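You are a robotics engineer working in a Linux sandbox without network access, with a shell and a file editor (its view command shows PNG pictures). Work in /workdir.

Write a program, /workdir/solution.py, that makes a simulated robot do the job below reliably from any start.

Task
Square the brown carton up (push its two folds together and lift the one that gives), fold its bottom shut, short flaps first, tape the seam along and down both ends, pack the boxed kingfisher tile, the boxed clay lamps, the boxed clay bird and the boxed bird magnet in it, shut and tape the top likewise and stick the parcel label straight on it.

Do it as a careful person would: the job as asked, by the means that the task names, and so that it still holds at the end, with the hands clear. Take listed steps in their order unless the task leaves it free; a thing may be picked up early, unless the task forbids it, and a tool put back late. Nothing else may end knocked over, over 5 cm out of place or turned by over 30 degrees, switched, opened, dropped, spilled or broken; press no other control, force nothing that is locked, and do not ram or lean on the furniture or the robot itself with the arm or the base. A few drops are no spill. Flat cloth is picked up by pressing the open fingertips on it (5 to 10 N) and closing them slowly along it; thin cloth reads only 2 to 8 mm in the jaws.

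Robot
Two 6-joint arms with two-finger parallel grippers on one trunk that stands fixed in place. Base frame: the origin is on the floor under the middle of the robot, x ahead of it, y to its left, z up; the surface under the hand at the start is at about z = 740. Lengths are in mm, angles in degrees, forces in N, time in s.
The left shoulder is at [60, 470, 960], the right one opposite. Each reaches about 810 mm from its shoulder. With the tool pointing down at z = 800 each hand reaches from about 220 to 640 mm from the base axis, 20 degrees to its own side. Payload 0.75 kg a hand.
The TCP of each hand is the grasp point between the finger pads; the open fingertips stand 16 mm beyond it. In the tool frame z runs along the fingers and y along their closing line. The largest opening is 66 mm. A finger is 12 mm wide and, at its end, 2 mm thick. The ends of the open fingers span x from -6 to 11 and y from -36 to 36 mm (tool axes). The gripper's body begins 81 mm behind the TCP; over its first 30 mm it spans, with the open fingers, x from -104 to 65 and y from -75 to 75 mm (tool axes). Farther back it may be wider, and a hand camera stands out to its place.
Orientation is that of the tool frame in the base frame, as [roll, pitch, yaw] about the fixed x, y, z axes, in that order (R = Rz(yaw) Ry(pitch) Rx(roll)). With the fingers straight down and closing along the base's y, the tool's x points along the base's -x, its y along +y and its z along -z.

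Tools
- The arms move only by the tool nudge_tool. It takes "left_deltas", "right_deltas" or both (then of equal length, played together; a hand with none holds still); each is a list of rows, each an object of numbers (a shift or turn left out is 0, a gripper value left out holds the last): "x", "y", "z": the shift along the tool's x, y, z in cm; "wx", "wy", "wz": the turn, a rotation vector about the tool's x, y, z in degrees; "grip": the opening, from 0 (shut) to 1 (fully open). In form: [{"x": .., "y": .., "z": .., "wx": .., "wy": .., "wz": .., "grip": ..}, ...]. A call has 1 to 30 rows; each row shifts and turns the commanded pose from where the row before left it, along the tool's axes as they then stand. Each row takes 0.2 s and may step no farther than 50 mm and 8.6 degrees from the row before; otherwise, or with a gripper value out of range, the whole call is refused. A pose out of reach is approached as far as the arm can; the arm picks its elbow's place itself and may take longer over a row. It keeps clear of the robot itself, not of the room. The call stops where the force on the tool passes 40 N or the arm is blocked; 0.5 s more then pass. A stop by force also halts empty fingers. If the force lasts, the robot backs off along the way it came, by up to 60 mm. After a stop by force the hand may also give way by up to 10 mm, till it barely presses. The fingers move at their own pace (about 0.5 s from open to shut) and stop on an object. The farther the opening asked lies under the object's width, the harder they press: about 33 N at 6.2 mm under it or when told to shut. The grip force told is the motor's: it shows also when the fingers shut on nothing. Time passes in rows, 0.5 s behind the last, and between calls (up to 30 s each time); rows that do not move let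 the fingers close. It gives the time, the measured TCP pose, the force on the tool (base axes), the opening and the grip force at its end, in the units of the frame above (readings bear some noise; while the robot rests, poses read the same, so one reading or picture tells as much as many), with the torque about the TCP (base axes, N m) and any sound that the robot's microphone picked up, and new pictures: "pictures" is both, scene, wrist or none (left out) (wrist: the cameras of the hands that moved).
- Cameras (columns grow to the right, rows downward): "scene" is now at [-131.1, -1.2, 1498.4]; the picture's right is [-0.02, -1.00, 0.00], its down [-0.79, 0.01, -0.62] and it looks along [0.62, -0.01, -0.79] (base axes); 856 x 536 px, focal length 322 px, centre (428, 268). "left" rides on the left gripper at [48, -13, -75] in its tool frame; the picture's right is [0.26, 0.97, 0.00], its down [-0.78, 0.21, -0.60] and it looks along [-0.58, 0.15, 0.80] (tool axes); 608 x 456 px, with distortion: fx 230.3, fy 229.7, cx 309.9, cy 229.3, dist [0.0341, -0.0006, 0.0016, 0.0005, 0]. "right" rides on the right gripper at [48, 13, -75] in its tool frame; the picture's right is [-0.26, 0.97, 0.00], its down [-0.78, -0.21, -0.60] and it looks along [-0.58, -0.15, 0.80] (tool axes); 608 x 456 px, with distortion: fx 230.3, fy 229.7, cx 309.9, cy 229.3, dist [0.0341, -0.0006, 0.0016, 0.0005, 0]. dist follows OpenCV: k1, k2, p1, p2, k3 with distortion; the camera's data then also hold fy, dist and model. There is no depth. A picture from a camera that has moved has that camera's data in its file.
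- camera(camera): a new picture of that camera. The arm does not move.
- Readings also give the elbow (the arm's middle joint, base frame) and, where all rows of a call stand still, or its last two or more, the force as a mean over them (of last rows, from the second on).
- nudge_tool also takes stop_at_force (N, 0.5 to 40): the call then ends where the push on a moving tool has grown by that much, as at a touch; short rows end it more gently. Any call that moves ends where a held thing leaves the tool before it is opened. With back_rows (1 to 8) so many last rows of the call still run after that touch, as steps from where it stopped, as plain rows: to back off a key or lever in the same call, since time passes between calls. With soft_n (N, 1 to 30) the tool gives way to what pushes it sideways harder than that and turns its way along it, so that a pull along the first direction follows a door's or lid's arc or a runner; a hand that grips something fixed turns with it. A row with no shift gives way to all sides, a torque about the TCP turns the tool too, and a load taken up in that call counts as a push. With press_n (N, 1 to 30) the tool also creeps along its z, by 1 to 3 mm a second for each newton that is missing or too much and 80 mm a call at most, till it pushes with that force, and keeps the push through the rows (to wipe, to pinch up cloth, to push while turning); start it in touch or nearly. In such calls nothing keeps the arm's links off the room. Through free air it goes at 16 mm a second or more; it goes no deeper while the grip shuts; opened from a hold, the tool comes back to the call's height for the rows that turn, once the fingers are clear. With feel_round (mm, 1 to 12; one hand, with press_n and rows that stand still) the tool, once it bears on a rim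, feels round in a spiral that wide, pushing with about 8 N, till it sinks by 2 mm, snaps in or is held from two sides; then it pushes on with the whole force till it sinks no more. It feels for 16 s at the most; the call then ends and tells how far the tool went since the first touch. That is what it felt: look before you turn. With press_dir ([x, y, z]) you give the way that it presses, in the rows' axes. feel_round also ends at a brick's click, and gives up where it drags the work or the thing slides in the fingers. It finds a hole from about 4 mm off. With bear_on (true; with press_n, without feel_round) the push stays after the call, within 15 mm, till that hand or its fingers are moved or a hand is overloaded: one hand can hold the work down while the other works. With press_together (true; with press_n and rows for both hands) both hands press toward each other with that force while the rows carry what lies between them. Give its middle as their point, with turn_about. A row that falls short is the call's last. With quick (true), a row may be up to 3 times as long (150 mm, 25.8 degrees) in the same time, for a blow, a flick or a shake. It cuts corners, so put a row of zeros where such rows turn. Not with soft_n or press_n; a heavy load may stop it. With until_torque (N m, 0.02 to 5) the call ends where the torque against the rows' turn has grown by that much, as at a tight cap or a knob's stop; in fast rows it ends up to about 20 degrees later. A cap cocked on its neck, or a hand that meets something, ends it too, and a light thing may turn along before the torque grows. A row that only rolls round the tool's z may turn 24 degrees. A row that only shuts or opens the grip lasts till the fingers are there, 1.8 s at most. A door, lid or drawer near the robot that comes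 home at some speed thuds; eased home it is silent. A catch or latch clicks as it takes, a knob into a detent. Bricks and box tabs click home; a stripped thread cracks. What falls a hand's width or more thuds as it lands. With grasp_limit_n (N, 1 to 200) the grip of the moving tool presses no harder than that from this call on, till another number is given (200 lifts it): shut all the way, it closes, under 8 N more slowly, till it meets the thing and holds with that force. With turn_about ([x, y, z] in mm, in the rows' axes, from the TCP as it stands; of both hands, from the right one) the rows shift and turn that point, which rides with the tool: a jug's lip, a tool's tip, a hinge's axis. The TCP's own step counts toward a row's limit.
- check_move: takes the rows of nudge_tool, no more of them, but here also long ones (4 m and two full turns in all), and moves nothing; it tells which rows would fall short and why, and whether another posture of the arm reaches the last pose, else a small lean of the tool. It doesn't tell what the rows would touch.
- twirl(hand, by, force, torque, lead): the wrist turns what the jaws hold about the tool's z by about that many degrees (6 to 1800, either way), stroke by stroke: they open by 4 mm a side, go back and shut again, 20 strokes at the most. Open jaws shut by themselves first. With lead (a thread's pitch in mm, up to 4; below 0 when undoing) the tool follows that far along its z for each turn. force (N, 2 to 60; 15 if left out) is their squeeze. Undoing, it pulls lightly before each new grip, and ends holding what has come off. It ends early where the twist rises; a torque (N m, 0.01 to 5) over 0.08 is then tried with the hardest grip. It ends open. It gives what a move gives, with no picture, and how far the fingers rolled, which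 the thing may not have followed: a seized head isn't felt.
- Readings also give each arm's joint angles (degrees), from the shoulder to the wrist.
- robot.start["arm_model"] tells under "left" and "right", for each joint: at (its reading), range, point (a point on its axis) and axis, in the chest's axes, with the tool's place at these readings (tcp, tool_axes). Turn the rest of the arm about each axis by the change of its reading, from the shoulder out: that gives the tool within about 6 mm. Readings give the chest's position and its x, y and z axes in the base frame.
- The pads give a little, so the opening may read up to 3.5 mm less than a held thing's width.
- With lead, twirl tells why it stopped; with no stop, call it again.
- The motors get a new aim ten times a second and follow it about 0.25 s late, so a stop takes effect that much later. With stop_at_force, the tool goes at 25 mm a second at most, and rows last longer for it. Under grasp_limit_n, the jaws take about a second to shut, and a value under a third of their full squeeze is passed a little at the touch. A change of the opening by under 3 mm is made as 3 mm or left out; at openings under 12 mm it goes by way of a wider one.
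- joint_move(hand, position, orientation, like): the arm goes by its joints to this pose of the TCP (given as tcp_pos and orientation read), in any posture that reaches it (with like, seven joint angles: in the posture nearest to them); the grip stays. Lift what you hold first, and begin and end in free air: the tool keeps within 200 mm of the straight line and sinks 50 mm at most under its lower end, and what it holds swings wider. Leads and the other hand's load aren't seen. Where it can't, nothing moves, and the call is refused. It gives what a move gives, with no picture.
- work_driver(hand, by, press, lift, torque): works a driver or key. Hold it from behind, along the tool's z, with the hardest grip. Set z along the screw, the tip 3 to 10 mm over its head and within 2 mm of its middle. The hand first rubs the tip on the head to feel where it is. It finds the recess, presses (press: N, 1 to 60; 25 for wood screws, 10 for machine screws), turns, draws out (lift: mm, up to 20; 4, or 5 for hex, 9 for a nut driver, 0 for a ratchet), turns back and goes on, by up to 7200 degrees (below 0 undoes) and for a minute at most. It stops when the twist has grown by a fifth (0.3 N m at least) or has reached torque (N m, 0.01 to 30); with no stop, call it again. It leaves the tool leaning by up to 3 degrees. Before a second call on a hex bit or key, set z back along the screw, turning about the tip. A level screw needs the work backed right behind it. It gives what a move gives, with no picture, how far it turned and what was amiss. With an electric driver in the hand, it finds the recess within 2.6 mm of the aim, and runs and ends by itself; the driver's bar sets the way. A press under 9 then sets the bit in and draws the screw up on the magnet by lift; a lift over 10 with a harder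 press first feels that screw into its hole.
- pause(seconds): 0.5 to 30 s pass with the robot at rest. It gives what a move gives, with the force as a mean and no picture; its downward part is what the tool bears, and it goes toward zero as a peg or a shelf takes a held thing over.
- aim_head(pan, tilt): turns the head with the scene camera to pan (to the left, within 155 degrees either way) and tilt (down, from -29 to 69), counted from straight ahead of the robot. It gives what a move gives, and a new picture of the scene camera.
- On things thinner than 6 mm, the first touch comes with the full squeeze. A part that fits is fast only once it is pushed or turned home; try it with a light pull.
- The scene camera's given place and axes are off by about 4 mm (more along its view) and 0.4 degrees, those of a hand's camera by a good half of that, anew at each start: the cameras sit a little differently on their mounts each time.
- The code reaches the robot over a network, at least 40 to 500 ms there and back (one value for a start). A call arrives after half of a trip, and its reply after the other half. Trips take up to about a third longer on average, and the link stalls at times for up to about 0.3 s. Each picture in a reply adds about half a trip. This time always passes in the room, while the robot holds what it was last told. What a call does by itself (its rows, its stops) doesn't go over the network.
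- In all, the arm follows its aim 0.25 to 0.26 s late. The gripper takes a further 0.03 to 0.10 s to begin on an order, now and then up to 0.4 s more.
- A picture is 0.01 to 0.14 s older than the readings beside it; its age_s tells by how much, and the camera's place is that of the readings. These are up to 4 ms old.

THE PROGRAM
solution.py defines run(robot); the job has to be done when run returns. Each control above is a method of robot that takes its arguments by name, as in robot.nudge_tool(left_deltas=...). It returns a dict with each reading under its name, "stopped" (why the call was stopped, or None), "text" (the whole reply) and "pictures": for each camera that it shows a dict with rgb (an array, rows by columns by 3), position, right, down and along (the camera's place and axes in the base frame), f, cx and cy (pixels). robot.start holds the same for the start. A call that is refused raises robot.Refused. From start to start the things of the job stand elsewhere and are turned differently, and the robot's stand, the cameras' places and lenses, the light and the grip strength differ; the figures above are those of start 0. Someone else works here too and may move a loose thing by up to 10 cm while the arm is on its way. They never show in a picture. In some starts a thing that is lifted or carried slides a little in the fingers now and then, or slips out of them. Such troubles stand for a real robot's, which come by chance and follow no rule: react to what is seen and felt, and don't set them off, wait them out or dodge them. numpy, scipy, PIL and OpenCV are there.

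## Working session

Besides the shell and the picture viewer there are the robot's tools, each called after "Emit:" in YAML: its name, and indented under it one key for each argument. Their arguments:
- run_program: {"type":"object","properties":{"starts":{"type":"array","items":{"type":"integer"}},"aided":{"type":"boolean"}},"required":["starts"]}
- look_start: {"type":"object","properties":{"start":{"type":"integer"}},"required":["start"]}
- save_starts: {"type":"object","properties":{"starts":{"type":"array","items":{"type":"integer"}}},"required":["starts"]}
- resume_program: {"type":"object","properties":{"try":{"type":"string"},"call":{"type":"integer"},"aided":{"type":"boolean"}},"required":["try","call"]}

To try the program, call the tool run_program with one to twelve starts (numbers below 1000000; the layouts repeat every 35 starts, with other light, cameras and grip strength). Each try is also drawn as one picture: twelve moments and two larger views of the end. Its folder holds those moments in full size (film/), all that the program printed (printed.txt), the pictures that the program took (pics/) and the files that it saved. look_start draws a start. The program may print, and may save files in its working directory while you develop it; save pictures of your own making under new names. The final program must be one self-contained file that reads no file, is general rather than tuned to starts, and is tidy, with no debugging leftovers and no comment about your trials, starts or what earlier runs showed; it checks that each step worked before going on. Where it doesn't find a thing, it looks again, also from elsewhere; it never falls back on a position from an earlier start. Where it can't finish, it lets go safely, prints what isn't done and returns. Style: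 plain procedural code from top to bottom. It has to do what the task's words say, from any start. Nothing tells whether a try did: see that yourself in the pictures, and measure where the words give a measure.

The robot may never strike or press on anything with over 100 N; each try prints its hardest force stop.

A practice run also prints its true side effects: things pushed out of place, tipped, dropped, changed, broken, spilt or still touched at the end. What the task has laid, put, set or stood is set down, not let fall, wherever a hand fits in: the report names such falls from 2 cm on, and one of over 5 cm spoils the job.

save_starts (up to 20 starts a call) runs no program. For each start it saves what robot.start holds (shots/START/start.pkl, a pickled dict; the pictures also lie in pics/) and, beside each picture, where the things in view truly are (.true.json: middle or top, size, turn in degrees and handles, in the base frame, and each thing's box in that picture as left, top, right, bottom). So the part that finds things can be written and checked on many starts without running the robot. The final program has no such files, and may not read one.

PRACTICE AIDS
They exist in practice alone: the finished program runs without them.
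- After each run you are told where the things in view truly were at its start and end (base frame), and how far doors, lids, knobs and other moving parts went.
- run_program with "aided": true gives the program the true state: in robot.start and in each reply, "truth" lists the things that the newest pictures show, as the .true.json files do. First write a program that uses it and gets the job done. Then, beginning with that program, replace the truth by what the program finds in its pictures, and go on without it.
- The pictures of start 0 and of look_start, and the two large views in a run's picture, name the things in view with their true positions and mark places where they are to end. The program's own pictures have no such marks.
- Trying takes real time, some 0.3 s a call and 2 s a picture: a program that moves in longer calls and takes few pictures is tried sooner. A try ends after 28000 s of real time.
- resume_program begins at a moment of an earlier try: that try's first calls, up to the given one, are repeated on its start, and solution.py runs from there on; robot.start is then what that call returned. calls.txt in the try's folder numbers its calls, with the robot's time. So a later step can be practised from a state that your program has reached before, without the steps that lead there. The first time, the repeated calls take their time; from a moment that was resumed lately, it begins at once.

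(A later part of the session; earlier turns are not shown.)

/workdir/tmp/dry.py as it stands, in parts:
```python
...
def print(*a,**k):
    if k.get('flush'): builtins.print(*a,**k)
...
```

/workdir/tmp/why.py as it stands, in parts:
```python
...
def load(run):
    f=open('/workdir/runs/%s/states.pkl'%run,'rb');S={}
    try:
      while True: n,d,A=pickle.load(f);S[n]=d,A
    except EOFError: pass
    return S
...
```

```bash
cd /workdir; cat src/d1_match.py src/d2_find.py
```

```text
# ---------------------------------------------------------------- matching shapes to pictures

COLOURS = {"teal": (155, 195, 0.17, 1, 0.15, 1), "red": (-15, 18, 0.35, 1, 0.15, 1), "yellow": (44, 62, 0.55, 1, 0.25, 1),
           "white": (-60, 300, 0, 0.2, 0.55, 1), "grey": (-60, 300, 0, 0.22, 0, 0.62), "blue": (198, 230, 0.33, 1, 0.15, 1),
           "orange": (18, 46, 0.62, 1, 0.25, 1), "card": (22, 52, 0.25, 0.8, 0.15, 1)}  # ranges of hue, saturation, value


def digest(view):
    """Add to a view its colours, its edges' doubled directions, and where the arms leave it free."""
    rgb = cv2.GaussianBlur(view.rgb.astype(np.float32) / 255, (0, 0), 0.6)
    view.hsv = cv2.cvtColor(rgb, cv2.COLOR_RGB2HSV)
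    view.hsv[..., 0] -= 360 * (view.hsv[..., 0] > 300)
    arms = np.zeros(rgb.shape[:2], np.uint8)
    for hand, (q, width) in view.arms.items():
        middles, sizes = balls(hand, q, width)
        middles, sizes = np.vstack([middles, np.linspace(SHOULDER[hand], links(hand, q)[2], 6)]), np.r_[sizes, [55] * 6]
        for pixel, depth, size in zip(project(view, middles), (middles - view.eye) @ view.axes[:, 2], sizes):
            if depth > 15 and np.abs(pixel).max() < 3000:
                cv2.circle(arms, tuple(map(int, pixel)), int(view.focal[0] * (size * 1.3 + 10) / depth), 1, -1)
    dark = (view.hsv[..., 2] < 0.14) | (view.hsv[..., 2] < 0.42) & (view.hsv[..., 1] < 0.33) & (np.abs(view.hsv[..., 0] - 105) > 40)
    view.free = 1 - cv2.dilate(cv2.morphologyEx(arms * dark, cv2.MORPH_OPEN, np.ones((2, 2))), np.ones((5, 5))).astype(np.float32)
    gx, gy = [cv2.Sobel(np.log(rgb + 0.12), -1, dx, 1 - dx, scale=1 / 8) for dx in (1, 0)]
    xx, yy, xy = (gx * gx).mean(2), (gy * gy).mean(2), (gx * gy).mean(2)
    steep = np.sqrt(xx + yy) + 1e-6
    view.layers = {("edges", 0): np.dstack([yy - xx, -2 * xy]) * (view.free / steep / (steep + 0.05))[..., None], ("free", 0): view.free}
    return view


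def look(*names):
    return [digest(picture(name)) for name in names]


def sample(view, name, pixels, blur=0):
    """The edges, the free share or a colour's share at rows of pixels, blurred by about so many pixels."""
    level = int(np.clip(np.round(np.log2(blur + 1e-3)) + 1, 0, 6))
    if (name, 0) not in view.layers:
        view.layers[name, 0] = cv2.inRange(view.hsv, COLOURS[name][::2], COLOURS[name][1::2]) * view.free / 255
    if (name, level) not in view.layers:
        view.layers[name, level] = cv2.GaussianBlur(view.layers[name, 0], (0, 0), 2 ** (level - 1))
    return cv2.remap(view.layers[name, level], np.clip(pixels, -9, 9999).astype(np.float32), None, cv2.INTER_LINEAR)


def outline(corners, step):
    """Points along the sides of a polygon, and the side's direction at each."""
    sides = np.roll(corners, -1, 0) - corners
    lengths = np.linalg.norm(sides, axis=1)
    count = int(lengths.sum() / step) + 1
    side, share = np.divmod(np.interp((np.arange(count) + 0.5) / count * lengths.sum(), np.r_[0, np.cumsum(lengths)], np.arange(len(sides) + 1)), 1)
    side = side.astype(int)
    return corners[side] + sides[side] * share[:, None], sides[side] / lengths[side, None]


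def shape(faces, colours, step):
    """Convex faces with marks on them: points on their edges, and points within that are to have their colours."""
    faces, colours = [np.asarray(face, float) for face in faces], np.broadcast_to(colours, len(faces))
    edges, within = [outline(face, step) for face in faces], {}
    for face, colour in zip(faces, colours):
        for share in (0.85, 0.5) if colour else ():
            within.setdefault(colour, []).append(outline(face.mean(0) + (face - face.mean(0)) * share, step * 2)[0])
    points, along = map(np.vstack, zip(*edges))
    return SimpleNamespace(faces=faces, marks={"edges": points, **{name: np.vstack(p) for name, p in within.items()}}, along=along)


def in_sight(eye, points, faces):
    """Which points no face hides from the eye."""
    seen, lines = np.ones(len(points), bool), points - eye
    for face in faces:
        sides = np.roll(face, -1, 0) - face
        normal = unit(cross(sides[0], sides[1]))
        inward = np.cross(normal, sides) / np.linalg.norm(sides, axis=1, keepdims=True)
        height, beyond = (eye - face[0]) @ normal, (points - face[0]) @ normal
        behind = np.flatnonzero(beyond * np.sign(height) < -0.4)
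        through = eye + lines[behind] * (height / (height - beyond[behind]))[:, None]
        seen[behind[(through @ inward.T - (face * inward).sum(1)).min(1) > -0.5]] = False
    return seen


def edge_support(view, points, along, shifts, blur):
    """For each shift and each point: how well the picture has an edge there that runs the given way."""
    way = project(view, points + along) - project(view, points)
    double = 2 * np.arctan2(way[:, 1], way[:, 0])
    return (sample(view, "edges", project(view, points + shifts[:, None]), blur) * np.column_stack([np.cos(double), np.sin(double)])).sum(2)


def visible(views, model, pose):
    return [{name: in_sight((view.eye - pose[0]) @ pose[1], points, model.faces) for name, points in model.marks.items()} for view in views]


def support(views, model, pose, sight, shifts, blur):
    """For each shift of a posed shape: the edge and the colour found at its marks; and how many of each are in view."""
    found, counts = np.zeros((2, len(shifts))), np.zeros(2)
    for view, seen in zip(views, sight):
        pixels = blur * view.focal[0] / np.linalg.norm(pose[0] - view.eye)
        for name, points in model.marks.items():
            if seen[name].any():
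                points, kind = pose[0] + points[seen[name]] @ pose[1].T, int(name != "edges")
                if kind:
                    found[1] += sample(view, name, project(view, points + shifts[:, None]), pixels).sum(1)
                else:
                    found[0] += edge_support(view, points, model.along[seen[name]] @ pose[1].T, shifts, pixels).sum(1) * max(1, pixels / 2) ** 0.7
                counts[kind] += sample(view, "free", project(view, points[None])).sum()
    return found, counts


def fit(views, model, pose, reach, swing, plane=np.eye(3), coarse=None):
    """Shift a shape within a plane and turn it there, from coarse to fine, till it matches the views.

    Gives its pose, and the shares of its edges and of its colours that the views show.
    """
    size, step = np.linalg.norm(model.marks["edges"], axis=1).mean(), min(max(reach / 5, 2), 8 + reach / 60)
    weights = np.array([1, 0.4 * len(model.marks["edges"]) / max(1, sum(map(len, model.marks.values())) - len(model.marks["edges"]))])
    best, used = [(0, pose)], coarse or views
    while step > 0.25:
        across, turns = np.arange(-round(reach / step), round(reach / step) + 1) * step, int(np.ceil(np.radians(swing) * size / step))
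        shifts, found = np.stack(np.meshgrid(across, across, 0), -1).reshape(-1, 3) @ plane.T, []
        for _, (p, rotation) in best:
            sights = {}
            for angle in np.linspace(-swing, swing, 2 * turns + 1):
                turned, key = (p, turn(plane[:, 2] * angle) @ rotation), round(angle / 40)
                sights[key] = sights.get(key) or visible(used, model, turned)
                worth = weights @ support(used, model, turned, sights[key], shifts, step * 0.55)[0]
                found += [(worth[k], (p + shifts[k], turned[1])) for k in np.argsort(-worth)[:1 + len(shifts) // 300]]
        best = []
        for worth, (p, rotation) in sorted(found, key=lambda item: -item[0])[:300]:
            if len(best) < step - 1.5 * bool(best) and all(np.linalg.norm(p - q) + np.linalg.norm(rotation - r) * size > 3 * step for _, (q, r) in best) or not best:
                best.append((worth, (p, rotation)))
        used, step = views, step / 2
        reach, swing = 2 * step, min(swing, np.degrees(2 * step / size))
    pose = best[0][1]
    found, counts = support(views, model, pose, visible(views, model, pose), np.zeros((1, 3)), 0.5)
    return pose, found[:, 0] / (counts + 10)


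# ---------------------------------------------------------------- the things' shapes

def good_shape(good):
    """A coloured box whose top shows a picture on white and a name on the box's colour."""
    faces, (length, width, height) = list((good_faces(good) - good.middle) @ rot_z(good.az)), good.size / 2
    if good.way:
        return shape(faces, good.colour, 4)
    tops = [oblong(-length, -0.08 * length, -width, width, height), oblong(-0.08 * length, length, -width, width, height)]
    return shape(tops + faces[1:], ["white"] + [good.colour] * 5, 4)


def gun_shape():
    """The ends of the roll, of its hub and of the roller, and the handle."""
    ends = [disc(x, y, side * z, radius) for side in (1, -1) for x, y, z, radius in ((39, 7.5, 24, 55), (39, 7.5, 25, 37), (143.5, -52.5, 25, 14))]
    low, high = oblong(-151, -22, -26, -8, -15), oblong(-151, -22, -26, -8, 15)
    handle = [low, high] + [[low[k - 1], low[k], high[k], high[k - 1]] for k in range(4)]
    return shape(ends + handle, ["orange", "blue", ""] * 2 + ["blue"] * 6, 5)


def label_shape():
    return shape([oblong(-57, 57, -38, 38, 0)], "white", 4)


def feeder_shape():
    """The label and the top of its feeder."""
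    return shape([oblong(-57, 57, -38, 38, 0), oblong(-25, 86, -59, 59, -0.6)], ["white", "grey"], 4)


def carton_shape(box):
    if box.shear < 10:
        return shape([oblong(-102, 42, -126.5, 126.5, 7), oblong(48, 252, -126.5, 126.5, 10.5), oblong(-105, 255, -50, 50, 11)], "card", 9)
    return shape((carton_faces(box) - box.middle) @ rot_z(box.az), "card", 9)


# ---------------------------------------------------------------- finding the things

def worth(match):
    """One figure for how well a shape matched: about 0.6 where it lies, 0.3 elsewhere."""
    return match[1] @ [1, 0.25]


def pose_of(thing):
    return thing.middle, rot_z(thing.az)


def note(thing, pose):
    """Give a thing its new place. Tells how far it has moved."""
    turned, shift = wrap(azimuth(pose[1][:, 0]) - thing.az), np.linalg.norm(pose[0] - thing.middle)
    thing.middle, thing.az = pose[0], thing.az + turned
    return max(shift, 1.5 * abs(turned))


def seek(views, model, thing, swing, reach=130):
    """Match a shape near a thing's last place, or farther off if it fits clearly better there."""
    near = fit(views, model, pose_of(thing), 20, 15)
    far = fit(views, model, pose_of(thing), reach, swing) if worth(near) < 0.62 else near
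    return far if worth(far) > worth(near) + 0.07 else near


def lookout(hand, point, number=0):
    """Joint angles at which a hand, from a place on its own side, looks at a point."""
    place = np.array([(330, 300, 1090), (480, 330, 1060), (300, 170, 1150)][number]) * [1, -MIRROR[hand], 1] + Y * np.clip(point[1], -100, 200)
    postures = [posture(hand, (place, tool(point - place, x=rot_z(az) @ X) @ rot_y(12))) for az in range(0, 360, 30)]
    return max(postures, key=lambda q: -99 if q is None else min(margin(q), q[4], 30) - np.abs(q - ARM[hand].q).sum() / 50)


def look_from_aside(hands, point, number=0):
    """Take hands out of the scene camera's way, open them and look at a point with all their cameras."""
    travel(**{hand: lookout(hand, point, number) for hand in hands}, grip={hand: 66 for hand in hands})
    return look("scene", *hands)


def refind(thing, model, swing, hands, movable, least=0.42):
    """Look for a thing again, from elsewhere too if it doesn't show and hands may move. Tells how far it has moved."""
    NOW.views = look("scene", *hands)
    match = seek(NOW.views, model, thing, swing)
    for number in range(3 * bool(movable)):
        if worth(match) < least:
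            NOW.views = look_from_aside(movable, thing.middle, number)
            match = seek(NOW.views, model, thing, swing, 130 + 80 * number)
    report(thing, match)  # DEV
    if worth(match) < least and movable:
        raise Failed("a thing was not found")
    return note(thing, match[0]) if worth(match) >= least else 0


def discover(views, thing, model, swing):
    """Find a thing within a wide part of the table by the scene view, then closely by the views nearest to it."""
    pose, _ = fit(views[-1:], model, pose_of(thing), 240, swing)
    near = [view for view in views[:-1] if np.all(np.abs(project(view, pose[0]) - view.middle) < view.middle - 40)]
    match = fit(sorted(near, key=lambda view: np.linalg.norm(view.eye - pose[0]))[:6] + views[-1:], model, pose, 8, 6)
    report(thing, match)  # DEV
    if worth(match) > 0.4:
        note(thing, match[0])
    else:
        refind(thing, model, swing, (), HANDS)


def find_all(views):
    """The carton lies ahead, the goods to its left, the gun and the label to its right."""
    views = [digest(view) for view in views]
    NOW.origin, NOW.box = np.array([450, 100]), carton_state([450, 100], -90, "sleeve", 2)
    discover(views, NOW.box, carton_shape(NOW.box), 30)
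    x, y = NOW.origin = NOW.box.middle[:2]
    NOW.edge_height, NOW.gun_place, NOW.packed = None, None, {}
    NOW.gun = SimpleNamespace(middle=np.array([x, y - 350, BOARD + 29]), az=0)
    NOW.label = SimpleNamespace(middle=np.array([x, y - 480, BOARD + 75]), az=0)
    NOW.goods = {name: good_state(name, np.array([x, y + 290, BOARD]), 0) for name in GOODS}
    discover(views, NOW.gun, gun_shape(), 45)
    discover(views, NOW.label, feeder_shape(), 45)
    NOW.board = NOW.label.middle + rot_z(NOW.label.az) @ Y * BOARD_BESIDE_LABEL, rot_z(NOW.label.az)
    for good in NOW.goods.values():
        discover(views, good, good_shape(good), 180)


def find_gun():
    return refind(NOW.gun, gun_shape(), 60, ["right"], ["right"])


def find_fallen_gun(near):
    """Find the gun that has slipped, on its board or on the table."""
    NOW.views = look_from_aside(HANDS, np.r_[near[:2], TABLE])
    match = max((fit(NOW.views, gun_shape(), (np.r_[near[:2], level + 29], np.eye(3)), 200, 180) for level in (TABLE, BOARD)), key=worth)
    report(NOW.gun, match)  # DEV
    if worth(match) < 0.42:
        raise Failed("the gun was not found")
    note(NOW.gun, match[0])


def find_label():
    return refind(NOW.label, feeder_shape(), 60, ["right"], ["right"])


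def find_good(name):
    return refind(NOW.goods[name], good_shape(NOW.goods[name]), 180, ["left"], ["left"])


def in_carton(point):
    return NOW.box.stance == "upright" and np.all(np.abs((point - NOW.box.middle) @ rot_z(NOW.box.az))[:2] < (LONG, WIDE))


def find_fallen(name, near):
    """Find a good that has slipped or tipped: where it lies, on which of its faces, and on the table or a board."""
    for number in range(3):
        NOW.views, options = look_from_aside(HANDS, np.r_[near[:2], TABLE], number), []
        for way, level in itertools.product(range(4), (TABLE + 3, BOARD)):
            good = good_state(name, np.r_[near[:2], level], 0, way)
            options.append((fit(NOW.views, good_shape(good), pose_of(good), 110 + 70 * number, 90 if way else 180), good))
        others = [other for key, other in {**NOW.packed, **NOW.goods}.items() if key != name] + [NOW.label]
        free = [(match, good) for match, good in options if all(np.linalg.norm((match[0][0] - other.middle)[:2]) > 30 for other in others)]
        match, good = max(free or options, key=lambda option: worth(option[0]))
        report(good, match)  # DEV
        if worth(match) > 0.42 and match[1][0] > 0.25:
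            note(good, match[0])
            NOW.goods[name] = good
            return
    raise Failed("the " + name + " was not found")


def find_flat():
    return refind(NOW.box, carton_shape(NOW.box), 30, HANDS, HANDS)


def match_shear(box, shears, reach):
    """Find the carton's place together with the angle at which its walls stand, first among given angles."""
    pose = pose_of(box)
    for fine in (False, True):
        matches = []
        for box.shear in shears:
            matches.append(fit(NOW.views, carton_shape(box), pose, reach, reach / 2.5))
        best = np.argmax([worth(match) for match in matches])
        box.shear, pose = shears[best], matches[best][0]
        shears, reach = box.shear + (shears[1] - shears[0]) * np.linspace(-0.5, 0.5, 5), 8
    report(box, matches[best])  # DEV
    note(box, pose)
    return worth(matches[best])


def find_sleeve():
    """Find the lying, squared carton. Tells how far the flap to be pinched has moved."""
    before, NOW.views = flap_grip(), look("scene", *HANDS)
    if match_shear(NOW.box, np.arange(50, 115, 12), 35) < 0.4:
        raise Failed("the squared carton was not found")
    return np.linalg.norm(flap_grip() - before)


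def find_stood():
    """Find the carton just stood up, whose walls may not be square yet."""
    NOW.views = look_from_aside(HANDS, lid()[0])
    note(NOW.box, seek(NOW.views, carton_shape(NOW.box), NOW.box, 45, 160)[0])
    if match_shear(NOW.box, np.arange(78, 99, 5), 12) < 0.42:
        raise Failed("the carton does not stand")


def match_flap(views, box, k):
    """Set a flap to the angle at which its edges show best."""
    angles, found, before = np.arange(-105, 88 if k > 1 else 135, 1.5), [], box.flaps[k]
    for box.flaps[k] in angles:
        faces, total = carton_faces(box), 0
        points, along = outline(faces[4 + k], 7)
        for view in views:
            seen = in_sight(view.eye, points, faces) & (outside(points, (faces[4 + k, :2].mean(0), rot_z(box.az), 110 * np.eye(3)[int(k < 2)])) > 25)
            if seen.any():
                blur = 1.5 * view.focal[0] / np.linalg.norm(faces[4 + k, 2] - view.eye)
                total += edge_support(view, points[seen], along[seen], np.zeros((1, 3)), blur).sum()
        found.append(total)
    box.flaps[k] = angles[np.argmax(np.array(found) - np.minimum(np.abs(angles - before) / 8, 7))]


def find_carton(movable=HANDS):
    return refind(NOW.box, carton_shape(NOW.box), 45, HANDS, movable)


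def watch_taping():
    """Follow the gun in the hand, and the carton if it has clearly moved: the hands and the gun hide much of it."""
    find_held_gun(0.1)
    match = seek(NOW.views, carton_shape(NOW.box), NOW.box, 45)
    report(NOW.box, match)  # DEV
    before = pose_of(NOW.box)
    if worth(match) > 0.42 and note(NOW.box, match[0]) < 9:
        note(NOW.box, before)


def find_flaps(*numbers):
    """Find the carton, and the angles of the flaps that were just bent."""
    box = NOW.box
    find_carton()
    for k in numbers:
        match_flap(NOW.views, box, k)
    note(box, fit(NOW.views, carton_shape(box), pose_of(box), 6, 4)[0])
    report(box)  # DEV


def find_carton_anew(hands):
    """Find the carton after a mishap, which may have left it in the stance before or after the one it was meant to have."""
    box, stances, options = NOW.box, list(STANCES), []
    NOW.views, number = look_from_aside(hands, box.middle + Z * 60), stances.index(box.stance)
    if box.stance == "sleeve":
        options = [carton_state(box.middle, box.az, "sleeve", shear) for shear in (2, 60, 75, 90)] + [carton_state(work_place(), -90, "bottom up")]
    elif box.stance != "bottom up" and not NOW.packed:
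        options = [carton_state(box.middle, box.az, stance) for stance in stances[number - 1:number + 2] if stance != box.stance]
    matches = [fit(NOW.views, carton_shape(option), pose_of(option), 130, 45) for option in [box] + options]
    best = np.argmax([worth(match) for match in matches] + 0.04 * np.eye(len(matches))[0])
    NOW.box = box = ([box] + options)[best]
    report(box, matches[best])  # DEV
    note(box, matches[best][0])
    if not STANCES[box.stance][0] and not box.taped:
        if box.stance == "bottom up" and max(box.flaps) < 25:
            match_shear(box, np.arange(78, 99, 5), 12)
        for k in (2, 3, 0, 1):
            if k > 1 or max(box.flaps[2:]) < 25:
                match_flap(NOW.views, box, k)
        report(box)  # DEV


def in_hand(hand, model, axes, middle, reach, swing):
    """Match a held thing, which may have slid and turned between the pads: its axes and middle in the tool's frame."""
    p, rotation = where(hand)
    plane = rotation[:, [2, 0, 1]]
    match = fit(NOW.views, model, (p + rotation @ middle, rotation @ axes), reach, swing, plane)
    match = fit(NOW.views, model, match[0], 4, 3, match[0][1])
    match = fit(NOW.views, model, match[0], 4, 3, plane)
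    return rotation.T @ match[0][1], rotation.T @ (match[0][0] - p), worth(match)


def find_held_gun(trust=0):
    """Match the gun near where it lay in the hand, or farther off if it fits better there by more than that place is trusted."""
    NOW.views = look("scene", *HANDS)
    near, far = [in_hand("right", gun_shape(), NOW.held.axes, NOW.held.middle, *search) for search in ((6, 6), (30, 50))]
    axes, middle, found = far if far[2] > near[2] + trust else near
    if opening("right") < 15:
        raise Failed("the gun has left the hand")
    if found > 0.35:
        grip_gun(axes, middle)
    report_gun(found)  # DEV


def holds_good(name):
    return abs(opening("left") - NOW.goods[name].size[1] + 1.5) < 5


def find_held_good(name):
    """Note the grip on a good as the newest views show it. Tells how far it has slid."""
    good = NOW.goods[name]
    if not holds_good(name):
        raise Failed("the " + name + " has left the hand")
    axes, middle, found = in_hand("left", good_shape(good), good.grip[1].T, TIP - good.grip[1].T @ good.grip[0], 20, 30)
    before, seen = good.grip, (axes.T @ (TIP - middle), axes.T)
    report_good(name, before, seen, found)  # DEV
    good.grip = seen if found > 0.35 else before
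    return np.linalg.norm(good.grip[0] - before[0])


def find_packed(name):
    """See that a good lies where it was set down, else find where it has got to."""
    good, NOW.views = NOW.goods[name], look("scene", "left")
    match = fit(NOW.views[1:], good_shape(good), pose_of(good), 25, 25)
    report(good, match)  # DEV
    if worth(match) > 0.42:
        note(good, match[0])
    else:
        find_fallen(name, lid()[0])


def taped_share():
    """The shares of the left end, the seam and the right end that show tape: it is more orange than the card beside it."""
    (top, e, m), edge, faces = lid(), LONG + 1.75, carton_faces(NOW.box)
    along = np.r_[np.linspace(-34, -10, 5) - edge, np.linspace(-96, 96, 17), np.linspace(10, 34, 5) + edge]
    middles = top + np.outer(np.clip(along, -edge, edge), e) - np.outer(np.maximum(np.abs(along) - edge, 0), Z)
    normals = np.where(np.abs(along)[:, None] > edge, np.outer(np.sign(along), e), Z)
    points, taped = middles[:, None] + np.outer([-55, -45, -12, -6, 6, 12, 45, 55], m), np.zeros(len(along), bool)
    for view in NOW.views:
        pixels, sight = project(view, points), view.eye - middles
        light = np.log(cv2.GaussianBlur(view.rgb, (0, 0), 0.8).astype(np.float32) + 10)
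        view.layers["tint", 0] = light[..., 0] - light[..., 2]
        tint = sample(view, "tint", pixels)
        shown = (sample(view, "free", pixels).min(1) > 0.9) & ((sight * normals).sum(1) > 0.15 * np.linalg.norm(sight, axis=1))
        taped |= shown & in_sight(view.eye, middles, faces) & (tint[:, 2:6].min(1) - np.median(tint[:, [0, 1, 6, 7]], axis=1) > 0.3)
    return np.array([taped[:5].mean(), taped[5:-5].mean(), taped[-5:].mean()])


def taped_parts():
    """Look, from elsewhere too, whether the left end, the whole seam and the right end are taped."""
    shares = np.zeros(3)
    for number in range(2):
        if not all(shares > (0.79, 0.95, 0.79)):
            NOW.views = look_from_aside(HANDS, lid()[0] - Z * 20, number)
            note(NOW.box, fit(NOW.views, carton_shape(NOW.box), pose_of(NOW.box), 8, 5)[0])
            shares = np.maximum(shares, taped_share())
            log("tape", shares * 100);dump("tape", NOW.views)  # DEV
    return shares > (0.79, 0.95, 0.79)


def find_held_label():
    """How far the label in the right hand is turned to the side and set off to the side, seen from above."""
    NOW.views, (p, rotation), matches = look("scene", "left"), where("right"), []
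    across = unit(cross(rotation[:, 2], Z))
    for droop in (4, 13, 22, 31):
        along = turn(across * -droop) @ rotation[:, 2]
        axes = np.column_stack([along, -across, cross(along, -across)])
        matches.append(fit(NOW.views, label_shape(), (p + rotation @ TIP + along * 38, axes), 16, 14, axes))
    (middle, axes), _ = match = max(matches, key=worth)
    report_label(match, across, middle - p)  # DEV
    if worth(match) < 0.3:
        ARM["right"].holds = None
        raise Failed("the label is not in the hand")
    return np.degrees(np.arcsin(axes[:, 0] @ across)), (middle - p) @ across


def label_is_straight():
    """Look for the label on the carton's top."""
    top, e, m = lid()
    NOW.views = look_from_aside(HANDS, top)
    note(NOW.box, fit(NOW.views, carton_shape(NOW.box), pose_of(NOW.box), 20, 10)[0])
    match = fit(NOW.views, label_shape(), (lid()[0] - m * 32, rot_z(NOW.box.az)), 35, 25)
    log("label on top w %.2f" % worth(match), (match[0][0] - lid()[0]) @ rot_z(NOW.box.az), wrap(azimuth(match[0][1][:, 0]) - NOW.box.az));dump("end", NOW.views)  # DEV
    return worth(match) > 0.4 and abs(wrap(azimuth(match[0][1][:, 0]) - NOW.box.az)) < 6
```

```bash
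cd /workdir; cat > tmp/build.py <<'E'
# builds the self-contained program from src/
import glob,re,sys
out=''
for f in sorted(glob.glob('/workdir/src/*.py')):
    out+=''.join(l for l in open(f) if not l.rstrip().endswith('# DEV'))
open(sys.argv[1] if len(sys.argv)>1 else '/workdir/tmp/built.py','w').write(out)
print(len(out.split('\n')),'lines')
E
python tmp/build.py; python -m pyflakes tmp/built.py 2>&1 | head; cat src/b_camera.py; grep -n "held gun\|CK\|leans" runs/077_start94/log.txt | head -30; cat tmp/tp.py tmp/tape2.py
```

```text
2280 lines
python3.13: No module named pyflakes


# ---------------------------------------------------------------- the cameras

SURVEY = np.array([[39, 19, 80, -12, 77, 2], [75, -17, 137, -61, 70, -32], [51, -13, 111, -9, 47, 37],
                   [42, 3, 96, 9, 47, 154], [33, 36, 60, -2, 89, 108], [-8, 29, 81, 28, 109, 23],
                   [5, -24, 156, 77, 42, 59], [-48, -35, 155, 51, 56, 63]], float)  # varied postures over the table
CAMERA_DOUBT = {"scene": [0.4] * 3 + [4] * 3, "left": [0.25] * 3 + [2.5] * 3 + [2] * 6,
                "right": [0.25] * 3 + [2.5] * 3 + [2] * 6}  # turn and shift on the mount, then the joints' offsets


def camera_pose(view, error):
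    """Where a camera truly was, given its error on the mount and its arm's joint offsets."""
    p, rotation = view.mount
    p, rotation = p + rotation @ error[3:6], rotation @ turn(error[:3])
    if view.name == "scene":
        return p, rotation
    tcp, axes = forward(view.name, view.q + error[6:])
    return tcp + axes @ p, axes @ rotation


def picture(name):
    """A new picture, with its camera's lens and true pose."""
    data = call("camera", camera=name)["pictures"][name]
    u, _, v = np.linalg.svd(np.column_stack([data["right"], data["down"], data["along"]]))
    view = SimpleNamespace(name=name, rgb=np.ascontiguousarray(data["rgb"], np.uint8),
                           focal=np.array([data["f"], data.get("fy", data["f"])]),
                           middle=np.array([data["cx"], data["cy"]]), lens=np.array(data.get("dist", np.zeros(5)), float),
                           mount=(np.array(data["position"], float), u @ v),
                           arms={hand: (joints(hand), opening(hand)) for hand in HANDS})
    if name in HANDS:
        view.q = joints(name) - ARM[name].offset
        tcp, axes = forward(name, view.q)
        view.mount = axes.T @ (view.mount[0] - tcp), axes.T @ view.mount[1]
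    view.eye, view.axes = camera_pose(view, NOW.error[name])
    return view


def distort(view, x, y):
    k1, k2, p1, p2, k3 = view.lens
    r = np.minimum(x * x + y * y, 9)
    gain = 1 + r * (k1 + r * (k2 + r * k3))
    return x * gain + 2 * p1 * x * y + p2 * (r + 2 * x * x), y * gain + p1 * (r + 2 * y * y) + 2 * p2 * x * y


def project(view, points):
    """The pixels of points; far outside the picture for points behind the camera."""
    local = (points - view.eye) @ view.axes
    depth = np.maximum(local[..., 2], 1e-3)
    return np.stack(distort(view, local[..., 0] / depth, local[..., 1] / depth), -1) * view.focal + view.middle


def rays(view, pixels):
    """The lines of sight through pixels, in the camera's axes, at depth 1."""
    seen = (np.asarray(pixels, float) - view.middle) / view.focal
    true = seen.copy()
    for _ in range(8):
        true += seen - np.stack(distort(view, true[..., 0], true[..., 1]), -1)
    return np.concatenate([true, np.ones_like(true[..., :1])], -1)


def on_level(view, pixels, z):
    """Where the lines of sight through pixels meet the height z."""
    lines = rays(view, pixels) @ view.axes.T
    return view.eye + lines * (z - view.eye[2]) / np.minimum(lines[..., 2:], -1e-3)


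def landmarks(views):
    """Spots that three or more views show: per sighting the view, the spot's number and the line of sight."""
    sift, lines, marks, pairs = cv2.SIFT_create(1300, contrastThreshold=0.015), [], [], []
    for view in views:
        light = cv2.erode(cv2.GaussianBlur(view.rgb.max(2), (0, 0), 1.5), np.ones((7, 7))) > 55
        spots, mark = sift.detectAndCompute(cv2.cvtColor(view.rgb, cv2.COLOR_RGB2GRAY), light.astype(np.uint8))
        lines.append(rays(view, np.array([spot.pt for spot in spots]).reshape(-1, 2)))
        marks.append(np.sqrt(mark / mark.sum(1, keepdims=True)) if spots else None)
    first = np.cumsum([0] + [len(line) for line in lines])
    for i, a in enumerate(views):
        for j, b in enumerate(views[:i]):
            if min(len(lines[i]), len(lines[j])) < 12:
                continue
            alike = marks[i] @ marks[j].T
            best, (second, top) = alike.argmax(1), np.partition(alike, -2, axis=1)[:, -2:].T
            mine = np.flatnonzero((1 - top < 0.64 * (1 - second)) & (alike.argmax(0)[best] == np.arange(len(best))))
            normal = np.cross(lines[i][mine] @ a.axes.T, b.eye - a.eye)
            other = lines[j][best[mine]] @ b.axes.T
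            mine = mine[np.abs((normal * other).sum(1)) < 0.15 * np.linalg.norm(normal, axis=1) * np.linalg.norm(other, axis=1)]
            if len(mine) >= 12:
                good = cv2.findEssentialMat(lines[i][mine, :2], lines[j][best[mine], :2], np.eye(3), cv2.RANSAC, 0.99, 0.005)[1]
                if good is not None and good.sum() >= 12:
                    mine = mine[good.ravel() > 0]
                    pairs.append([first[i] + mine, first[j] + best[mine]])
    if not pairs:
        raise Failed("the cameras show too little to find their places")
    pairs = np.hstack(pairs)
    count, spot = connected_components(sparse.coo_matrix((np.ones(pairs.shape[1]), pairs), (first[-1],) * 2), directed=False)
    seer = np.repeat(np.arange(len(views)), np.diff(first))
    sightings, seers = np.bincount(spot), np.bincount(np.unique(spot * 100 + seer) // 100, minlength=count)
    keep = ((sightings >= 3) & (sightings == seers))[spot]
    return seer[keep], np.unique(spot[keep], return_inverse=True)[1], np.vstack(lines)[keep]


def block_matrix(values, column, columns):
    """A sparse matrix that has each small block of values in rows of its own, at the block column given."""
    return sparse.bsr_matrix((values, column, np.arange(len(values) + 1)),
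                             (len(values) * values.shape[1], columns * values.shape[2])).tocsr()


def calibrate(views):
    """Find the joints' offsets and the cameras' errors that make all views agree (bundle adjustment)."""
    seer, spot, line = landmarks(views)
    doubt = np.concatenate(list(CAMERA_DOUBT.values()))
    part = {"scene": slice(0, 6), "left": slice(6, 18), "right": slice(18, 30)}
    error, count, focal = np.zeros(30), spot.max() + 1, np.array([view.focal[0] for view in views])[seer]

    def summed(values):
        total = np.zeros((count,) + values.shape[1:])
        np.add.at(total, spot, values)
        return total

    for step in range(14):
        effect = np.zeros((len(views), 6, 30))
        for i, view in enumerate(views):
            view.eye, view.axes = camera_pose(view, error[part[view.name]])
            for k in np.arange(30)[part[view.name]]:
                eye, axes = camera_pose(view, (error + 1e-3 * np.eye(30)[k])[part[view.name]])
                effect[i, :, k] = np.r_[(axes @ view.axes.T)[[2, 0, 1], [1, 2, 0]], eye - view.eye] / 1e-3
        eye, axes = np.array([v.eye for v in views])[seer], np.array([v.axes for v in views])[seer]
        if step == 0:
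            along = np.einsum("nij,nj->ni", axes, line) / np.linalg.norm(line, axis=1, keepdims=True)
            across = np.eye(3) - along[:, :, None] * along[:, None]
            points = np.linalg.solve(summed(across) + 1e-4 * np.eye(3),
                                     summed(across @ eye[..., None]) + 1e-4 * np.array([[500], [0], [TABLE]]))[..., 0]
        offset = points[spot] - eye
        local = np.einsum("nji,nj->ni", axes, offset)
        depth = np.maximum(local[:, 2:], 30)
        wrong = (local[:, :2] / depth - line[:, :2]) * focal[:, None]
        weight = (local[:, 2] > 30) / np.sqrt(max(0.7, 12 * 0.55 ** step) ** 2 + (wrong ** 2).sum(1))
        slope = np.concatenate([np.tile(np.eye(2), (len(spot), 1, 1)), (-local[:, :2] / depth)[..., None]], 2)
        by_point = np.einsum("nij,nkj->nik", slope, axes) * (focal * weight / depth[:, 0])[:, None, None]
        by_view = block_matrix(np.concatenate([np.cross(by_point, offset[:, None]), -by_point], 2), seer, len(views))
        by_error, rest = by_view @ effect.reshape(-1, 30), (wrong * weight[:, None]).ravel()
        ease = block_matrix(np.linalg.inv(summed(by_point.transpose(0, 2, 1) @ by_point) + 1e-6 * np.eye(3)), np.arange(count), count)
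        by_point = block_matrix(by_point, spot, count)
        shared, pull = by_point.T @ by_error, by_point.T @ rest
        change = -np.linalg.solve(by_error.T @ by_error - shared.T @ (ease @ shared) + np.diag(doubt ** -2.0),
                                  by_error.T @ rest - shared.T @ (ease @ pull) + error / doubt ** 2)
        error += change
        points -= (ease @ (pull + shared @ change)).reshape(-1, 3)
    NOW.error = {name: error[part[name]] for name in part}
    for view in views:
        view.eye, view.axes = camera_pose(view, NOW.error[view.name])
    return np.median(np.linalg.norm(wrong, axis=1)), points


def survey():
    """Look at the table from many postures and calibrate arms and cameras by it. Gives the views."""
    NOW.error = {name: np.zeros(len(doubt)) for name, doubt in CAMERA_DOUBT.items()}
    call("aim_head", pan=0, tilt=50)
    views = []
    for q in SURVEY:
        swing(q, q, rest=3)
        views += [picture(hand) for hand in HANDS]
    views.append(picture("scene"))
    NOW.calibration = calibrate(views)
    for hand in HANDS:
        ARM[hand].offset = NOW.error[hand][6:]
        ARM[hand].q = ARM[hand].q + ARM[hand].offset
    return views
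9: 28 == CK survey t 35.0
28:145 == CK stand t 230.2
35:170 == CK foldB t 298.0
40:211 held gun w 0.63 pitch 6.0 true 6.5 grip [-36.1 -17.7  -4.8] g 22.0
41:215 held gun w 0.53 pitch 5.6 true 6.5 grip [-35.  -19.2  -3. ] g 22.0
43:228 held gun w 0.52 pitch 6.1 true 7.4 grip [-38. -18.  -4.] g 22.7
45:237 held gun w 0.60 pitch 6.8 true 6.7 grip [-40.1 -16.9  -4.9] g 22.0
47:243 held gun w 0.67 pitch 7.5 true 8.4 grip [-39.4 -16.1  -5.4] g 22.0
49:270 held gun w 0.67 pitch 48.3 true 48.8 grip [-48.2 -17.3  -8.3] g 22.0
61:356 held gun w 0.64 pitch 8.8 true 9.0 grip [-35.8 -17.9  -3.7] g 22.0
62:363 held gun w 0.62 pitch 8.2 true 8.8 grip [-35.4 -17.9  -3.5] g 22.0
63:370 held gun w 0.63 pitch -3.3 true -2.7 grip [-35.6 -17.9  -3. ] g 22.0
64:374 held gun w 0.52 pitch -3.3 true -2.9 grip [-33.8 -18.3  -2. ] g 22.0
66:388 held gun w 0.53 pitch 0.7 true 1.6 grip [-38.3 -19.4  -2.1] g 22.7
68:397 held gun w 0.47 pitch 4.5 true 1.2 grip [-39.1 -20.1  -0. ] g 22.0
70:403 held gun w 0.46 pitch 31.9 true 3.7 grip [-24.5 -20.5  38.5] g 22.0
73:428 held gun w 0.26 pitch 49.0 true 49.3 grip [-24.5 -20.5  38.5] g 22.0
# trace of tape passes in the carton's frame: roller aim / believed / TRUE (relative to true carton), true lean, force, carton shift
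import sys,pickle
exec(open('/workdir/dev/h.py').read())
f=open('/workdir/runs/%s/states.pkl'%sys.argv[1],'rb');S={}
try:
  while True: n,d,A=pickle.load(f);S[n]=d,A
except EOFError: pass
np.set_printoptions(precision=0);c0=None;a,b=map(int,sys.argv[2:4]);last=None
for n in sorted(S):
    NOW.__dict__.update(S[n][0]);ARM.update(S[n][1])
    if not a<=n<=b or ARM['right'].load<3: continue
    top,e,m=lid();M=np.array([-e,m,Z]);r=M@(where('right',ARM['right'].push_at)-top);A=M@(aim('right')[0]+aim('right')[1]@ARM['right'].push_at-top)
    if np.abs(r).max()>175 or last is not None and np.abs(r-last).max()<.3: continue
    last=r;t=NOW.T['brown carton'];g=NOW.T['blue tape gun'];s=''
    mm=rot_z(t['yaw']+90)@X;c=min((np.array(t['centre'])+k*mm*WIDE for k in(1,-1)),key=lambda x:np.linalg.norm((x-top)[:2]));c[2]=top[2]
    ee=rot_z(NOW.box.az+wrap(t['yaw']-NOW.box.az,180))@X;N=np.array([-ee,cross(Z,ee),Z])
    if g['n']==n:
        G=N@(np.array(g['centre'])-c);H=N@(np.array(g['handles'][0])-np.array(g['centre']));h=complex(H[0],H[2])/complex(17,90);h/=abs(h);k=h*complex(50.5,-141.5)
        s+=' T %s l%.0f'%(G+[k.real,-H[1]*1.5,k.imag],-np.degrees(np.angle(h)))
    c0=c if c0 is None else c0
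    if np.abs(c-c0).max()>2: s+=' C %s %.0f'%((M@(c-c0))[:2],wrap(t['yaw']-NOW.box.az,90))
    print((str(n)+' aim %s is %s F %s g%.0f'%(A[[0,2]],r,M@force('right'),opening('right')*10)+s).replace('.','').replace('  ',' '))
# run:n ... unrolled strips
exec(open('/workdir/dev/vis.py').read())
ims=[]
for a in sys.argv[1:]:
  run,n=a.split(':')
  for d in looks(run):
    if d['kind'] not in('tape','end') or d['n']!=int(n): continue
    V=[digest(v) for v in pics(d)];NOW.box=d['prior']['box'];top,e,m=lid()
    s=np.arange(-200,201,1.);a=np.arange(-75,76,1.);E=LONG+1.75
    P=top+np.clip(s,-E,E)[None,:,None]*e-np.maximum(abs(s)-E,0)[None,:,None]*Z+a[:,None,None]*m
    row=[]
    for v in V:
        im=cv2.remap(v.rgb,project(v,P).astype(np.float32),None,cv2.INTER_LINEAR)
        nrm=np.where((abs(s)>E)[:,None],np.sign(s)[:,None]*e,Z);c=((v.eye-P[75])*nrm).sum(1)/np.linalg.norm(v.eye-P[75],axis=1)
        im[:,c<.15]=0;row.append(im)
    r=np.ascontiguousarray(np.hstack(row));cv2.putText(r,run[4:]+':'+n,(2,12),0,.45,(255,255,255));ims.append(r)
cv2.imwrite('tmp/a.png',np.vstack(ims)[:,:,::-1])
```

```bash
cd /workdir; for r in runs/07[3-7]_* runs/081_*; do echo -n "$r "; python - <<E
import pickle
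f=open('$r/states.pkl','rb');m=0
try:
    while True:
        n,d,A=pickle.load(f)
        if A['right'].__dict__.get('holds')=='gun': m=max(m,d['read']['right_finger_force'])
except EOFError: pass
print('%.1f'%m,end=' | ')
E
done
```

```text
runs/073_start39 33.8 | runs/073_start45 33.8 | runs/073_start47 31.8 | runs/073_start48 33.4 | runs/073_start61 33.7 | runs/073_start65 33.6 | runs/074_start70 25.6 | runs/074_start72 31.5 | runs/074_start75 22.8 | runs/074_start80 31.4 | runs/074_start82 33.4 | runs/074_start87 33.7 | runs/074_start89 0.0 | runs/074_start91 30.7 | runs/074_start94 21.8 | runs/074_start96 29.6 | runs/075_start75 22.6 | runs/076_start75 22.6 | runs/077_start70 25.7 | runs/077_start72 31.8 | runs/077_start75 22.8 | runs/077_start80 31.4 | runs/077_start87 33.6 | runs/077_start89 29.7 | runs/077_start94 21.8 | runs/077_start96 29.5 | runs/081_start100 0.0 | runs/081_start102 29.6 | runs/081_start103 0.0 | runs/081_start110 31.8 | runs/081_start117 27.6 | runs/081_start75 22.6 | runs/081_start87 33.8 | runs/081_start94 21.7 | 
```

```bash
cd /workdir; grep -n "held gun\|CK\|leans\| tape \[" runs/081_start94/log.txt | cut -d: -f2- | sed -n '12,70p' | cut -c1-110
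```

```text
366 tape [100. 100. 100.]
366 == CK tapeB t 642.4
404 == CK roll t 707.5
448 == CK splay t 785.6
473 == CK pack0 t 828.6
497 == CK pack1 t 870.9
523 == CK pack2 t 918.6
548 == CK pack3 t 960.6
573 == CK foldT t 1018.9
656 held gun w 0.64 pitch -0.5 true 0.0 grip [-34.6 -16.4  -4.2] g 22.0
660 held gun w 0.54 pitch -0.9 true -0.3 grip [-33.1 -19.2  -1.5] g 22.0
660 leans -50 -52 -60
673 held gun w 0.54 pitch 2.7 true 3.9 grip [-38.  -19.8  -1.4] g 22.0
682 held gun w 0.54 pitch 2.7 true 3.1 grip [-43.  -19.   -0.6] g 22.0
688 held gun w 0.73 pitch 3.7 true 2.7 grip [-40.1 -14.5  -1.1] g 22.0
688 leans 71 65 57
714 held gun w 0.64 pitch 48.9 true 49.6 grip [-52.  -18.2  -7.5] g 22.0
744 tape [  0. 100. 100.]
748 tape [  0. 100. 100.]
855 held gun w 0.66 pitch -3.4 true -3.5 grip [-35.7 -16.7  -4.1] g 22.0
859 held gun w 0.51 pitch -3.7 true -3.2 grip [-34.4 -18.1  -1.9] g 22.0
859 leans -50 -50 -56
874 held gun w 0.54 pitch 1.8 true 3.1 grip [-40.3 -19.1  -2.4] g 22.0
883 held gun w 0.54 pitch 2.1 true 1.7 grip [-44.3 -18.2  -1.8] g 22.0
889 held gun w 0.70 pitch 2.6 true 3.0 grip [-40.4 -16.   -4. ] g 22.0
889 leans 71 65 57
915 held gun w 0.64 pitch 47.7 true 48.0 grip [-54.8 -17.5  -9.7] g 22.0
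945 tape [100. 100.   0.]
949 tape [100. 100.   0.]
1056 held gun w 0.65 pitch 3.7 true 4.2 grip [-34.6 -16.4  -4.1] g 22.0
1060 held gun w 0.53 pitch 3.3 true 4.2 grip [-34.3 -18.7  -1.9] g 22.0
1060 leans -50 -54 -56
1073 held gun w 0.55 pitch 5.4 true 6.0 grip [-38.2 -18.8  -2.4] g 22.0
1082 held gun w 0.56 pitch 5.7 true 5.3 grip [-42.5 -18.5  -1.5] g 22.0
1088 held gun w 0.70 pitch 5.9 true 6.3 grip [-38.9 -14.8  -3.1] g 22.0
1088 leans 71 65 57
1114 held gun w 0.63 pitch 47.6 true 48.2 grip [-57.1 -17.9  -7.6] g 22.0
1144 tape [  0. 100. 100.]
1148 tape [  0. 100. 100.]
1148 == CK tapeT t 1950.9
1188 == CK label t 2023.1
1194 == CK check t 2031.5
```

```bash
cd /workdir; python tmp/tp.py 081_start94 855 876; python tmp/tape2.py 081_start94:744 081_start94:945 081_start94:1144
```

```text
856 aim [-160  10] is [-161  -1  9] F [ 4 -5 -2] g220 T [-153  1  13] l-41
860 aim [-131 -44] is [-131  -1 -45] F [-1 1 -2] g220 T [-122  -0 -42] l-50
861 aim [-131 -44] is [-130  -1 -46] F [ 3 -4 -1] g220 T [-122  -0 -44] l-50
862 aim [-131 -44] is [-130  -2 -47] F [-1 -1 -7] g220 T [-122  -1 -45] l-51
863 aim [-131 -44] is [-131  0 -42] F [-1 1 -8] g220 T [-123  0 -39] l-50
864 aim [-121 -44] is [-119  0 -46] F [-9 5 -8] g230 T [-119  9 -58] l-44
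865 aim [-120 -34] is [-111  1 -35] F [-9 4 -8] g241 T [-119  16 -61] l-39
866 aim [-121  -5] is [-107  2 -10] F [-9 5 -9] g248 T [-118  20 -41] l-37
867 aim [-120  17] is [-109  -0  13] F [-3 -0 -8] g252 T [-120  18 -24] l-42
868 aim [-120  17] is [-109  0  15] F [-4 1 -8] g252 T [-119  20 -23] l-43
869 aim [-123  -8] is [-124  -1  -7] F [ 4 -5 -1] g241 T [-127  19 -36] l-46
870 aim [-124  -4] is [-125  -2  -8] F [-3 6 -6] g223 T [-120  18 -17] l-28
871 aim [-122  22] is [-122  -2  17] F [-1 1 -8] g220 T [-113  20  10] l-29
875 aim [-92 26] is [-91 -2 20] F [-3 6 -7] g220 T [-80  3 19] l-6
876 aim [-92 12] is [-93 -2 12] F [-1 1 4] g220 T [-80 -2 12] l-5
```

View /workdir/tmp/a.png

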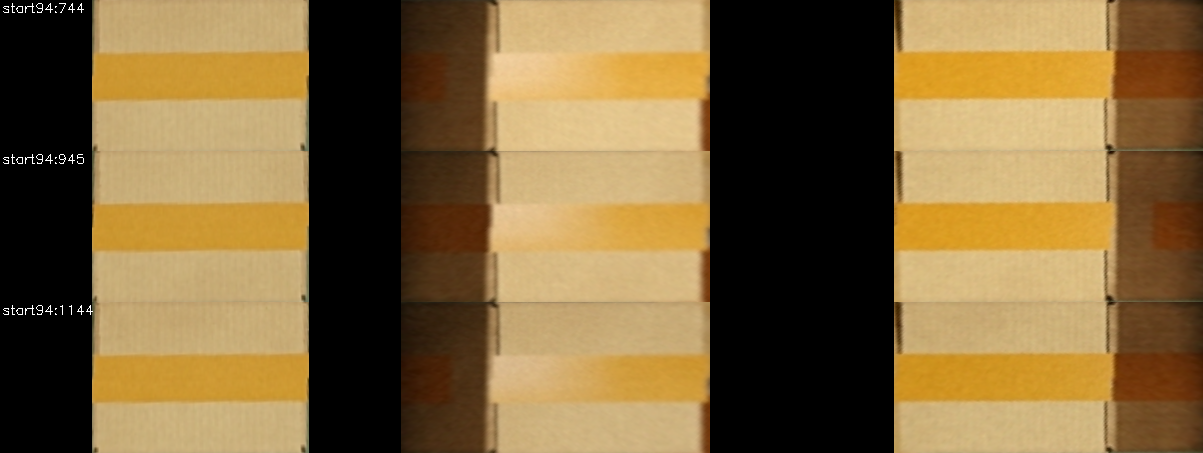

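```bash
cd /workdir; python tmp/tp.py 081_start94 661 671;echo; python tmp/tp.py 081_start94 686 700; echo; python tmp/tp.py 081_start94 1061 1070; echo; python tmp/tp.py 081_start94 1088 1099; grep -h "held gun" runs/081_start75/log.txt | cut -c1-60
```

```text
661 aim [-130 -44] is [-131  -1 -45] F [ 0 -2 -2] g220 T [-128  -1 -46] l-49
662 aim [-130 -44] is [-130  -1 -44] F [-1 1 -6] g220 T [-128  -1 -44] l-49
663 aim [-121 -44] is [-119  -1 -48] F [-8 4 -8] g227 T [-122  1 -59] l-45
664 aim [-121 -37] is [-111  -2 -40] F [-8 4 -8] g238 T [-121  6 -63] l-40
665 aim [-120  -8] is [-109  -3 -13] F [-5 5 -9] g245 T [-121  8 -41] l-41
666 aim [-121  17] is [-113  -3  11] F [-3 -2 -6] g245 T [-122  9 -21] l-47
667 aim [-121  17] is [-113  -3  12] F [-3 -3 -5] g245 T [-122  9 -19] l-47
668 aim [-124  -8] is [-124  -2 -10] F [ 2 -4 -1] g241 T [-131  8 -39] l-49
669 aim [-124  -4] is [-123  -2  -8] F [-3 6 -8] g220 T [-123  9 -18] l-27
670 aim [-123  22] is [-122  -3  18] F [ 0 -0 -8] g220 T [-120  10  10] l-28

686 aim [124 18] is [127 -1 16] F [-3 -4 -3] g220 T [135 -4 16] l28
689 aim [131 -8] is [131 -3 -11] F [-6 -5 -2] g220 T [131 -7 -9] l71
690 aim [131 -8] is [131 -1 -7] F [-4 -5 -2] g220 T [132 -7 -4] l71
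691 aim [131 -8] is [130 -1 -9] F [ 6 5 -9] g220 T [130 -6 -6] l72
692 aim [131 -8] is [130 -1 -9] F [-1 0 -7] g220 T [129 -8 -5] l72
693 aim [121 -8] is [112  1 -11] F [ 9 5 -8] g230 T [120 -7 -22] l66
694 aim [121  2] is [105  2 -8] F [ 9 5 -7] g241 T [121 -8 -31] l61
695 aim [121 -5] is [100  2 -13] F [ 8 5 -8] g245 T [120 -7 -36] l55
696 aim [120 -19] is [ 98  2 -27] F [ 7 5 -8] g245 T [121 -10 -49] l47
698 aim [124 -44] is [123 -1 -44] F [-5 -5 -2] g245 T [145 -11 -65] l47
699 aim [129 -48] is [130 -2 -52] F [ 5 5 -7] g238 T [152 -4 -56] l13
700 aim [ 0 70] is [-0 -3 66] F [ 1 6 -5] g220 T [-0 5 62] l-0

1061 aim [-130 -44] is [-130  -2 -46] F [-1 0 -2] g220 T [-127  -2 -45] l-50
1062 aim [-130 -44] is [-131  -1 -44] F [ 3 -4 0] g220 T [-127  1 -44] l-50
1063 aim [-121 -44] is [-117  -0 -48] F [-9 5 -7] g230 T [-123  1 -64] l-43
1064 aim [-121 -34] is [-108  2 -36] F [-9 5 -8] g245 T [-123  5 -65] l-38
1065 aim [-121  -1] is [-109  1  -7] F [-3 0 -8] g245 T [-122  6 -37] l-42
1066 aim [-121  17] is [-110  -1  12] F [-3 -0 -8] g245 T [-122  5 -20] l-44
1067 aim [-121  17] is [-110  -1  13] F [-3 -0 -8] g245 T [-123  5 -19] l-44
1068 aim [-124  -8] is [-122  -0  -8] F [ 3 -5 -2] g238 T [-129  4 -33] l-47
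1069 aim [-124  -4] is [-124  -1  -9] F [-4 6 -7] g223 T [-122  5 -15] l-28
1070 aim [-123  22] is [-122  -1  17] F [-0 -1 -8] g220 T [-119  7  11] l-28

1088 aim [125 18] is [127 -1 16] F [-2 -4 -3] g220 T [138 -1 15] l27
1089 aim [131 -8] is [132 -2 -12] F [-4 -5 -2] g220 T [133 -1 -11] l70
1090 aim [131 -8] is [130 -2 -9] F [ 3 5 -8] g220 T [130 -2 -8] l72
1091 aim [131 -8] is [130 -0 -7] F [ 1 0 -7] g220 T [130  0 -6] l71
1092 aim [131 -8] is [130 -1 -8] F [ 4 6 -7] g220 T [131 -0 -8] l71
1093 aim [121 -8] is [111 -0 -10] F [ 7 5 -7] g230 T [120 -4 -23] l66
1094 aim [121  2] is [105 -0 -8] F [ 7 5 -8] g241 T [119 -6 -29] l62
1095 aim [121 -5] is [101 -0 -13] F [ 7 6 -7] g241 T [120 -6 -36] l55
1096 aim [121 -23] is [ 98 -0 -30] F [ 7 5 -8] g241 T [122 -6 -53] l47
1098 aim [124 -44] is [125  1 -45] F [-3 -5 -2] g245 T [147 -3 -66] l47
1099 aim [129 -48] is [133 -1 -51] F [ 3 6 -7] g230 T [149 -0 -57] l14
160 held gun w 0.63 pitch -2.7 true -3.4 grip [-33.9 -16.4  
164 held gun w 0.54 pitch -3.9 true -3.1 grip [-35.9 -17.1  
178 held gun w 0.58 pitch -2.4 true -1.7 grip [-35.2 -16.3  
187 held gun w 0.59 pitch -1.2 true -1.3 grip [-34.4 -16.4  
193 held gun w 0.66 pitch -2.0 true -1.1 grip [-33.4 -18.7  
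218 held gun w 0.65 pitch 49.6 true 49.3 grip [-47.6 -20.9 -
488 held gun w 0.63 pitch -3.7 true -4.1 grip [-33.9 -16.4  
492 held gun w 0.54 pitch -4.9 true -4.2 grip [-33.7 -18.6  
507 held gun w 0.58 pitch -1.0 true -0.5 grip [-38.3 -16.6  
516 held gun w 0.60 pitch -0.4 true -0.8 grip [-37.5 -16.3  
522 held gun w 0.68 pitch -1.5 true -0.8 grip [-38.2 -18.5  
546 held gun w 0.59 pitch 48.8 true 48.7 grip [-53.1 -19.   
```

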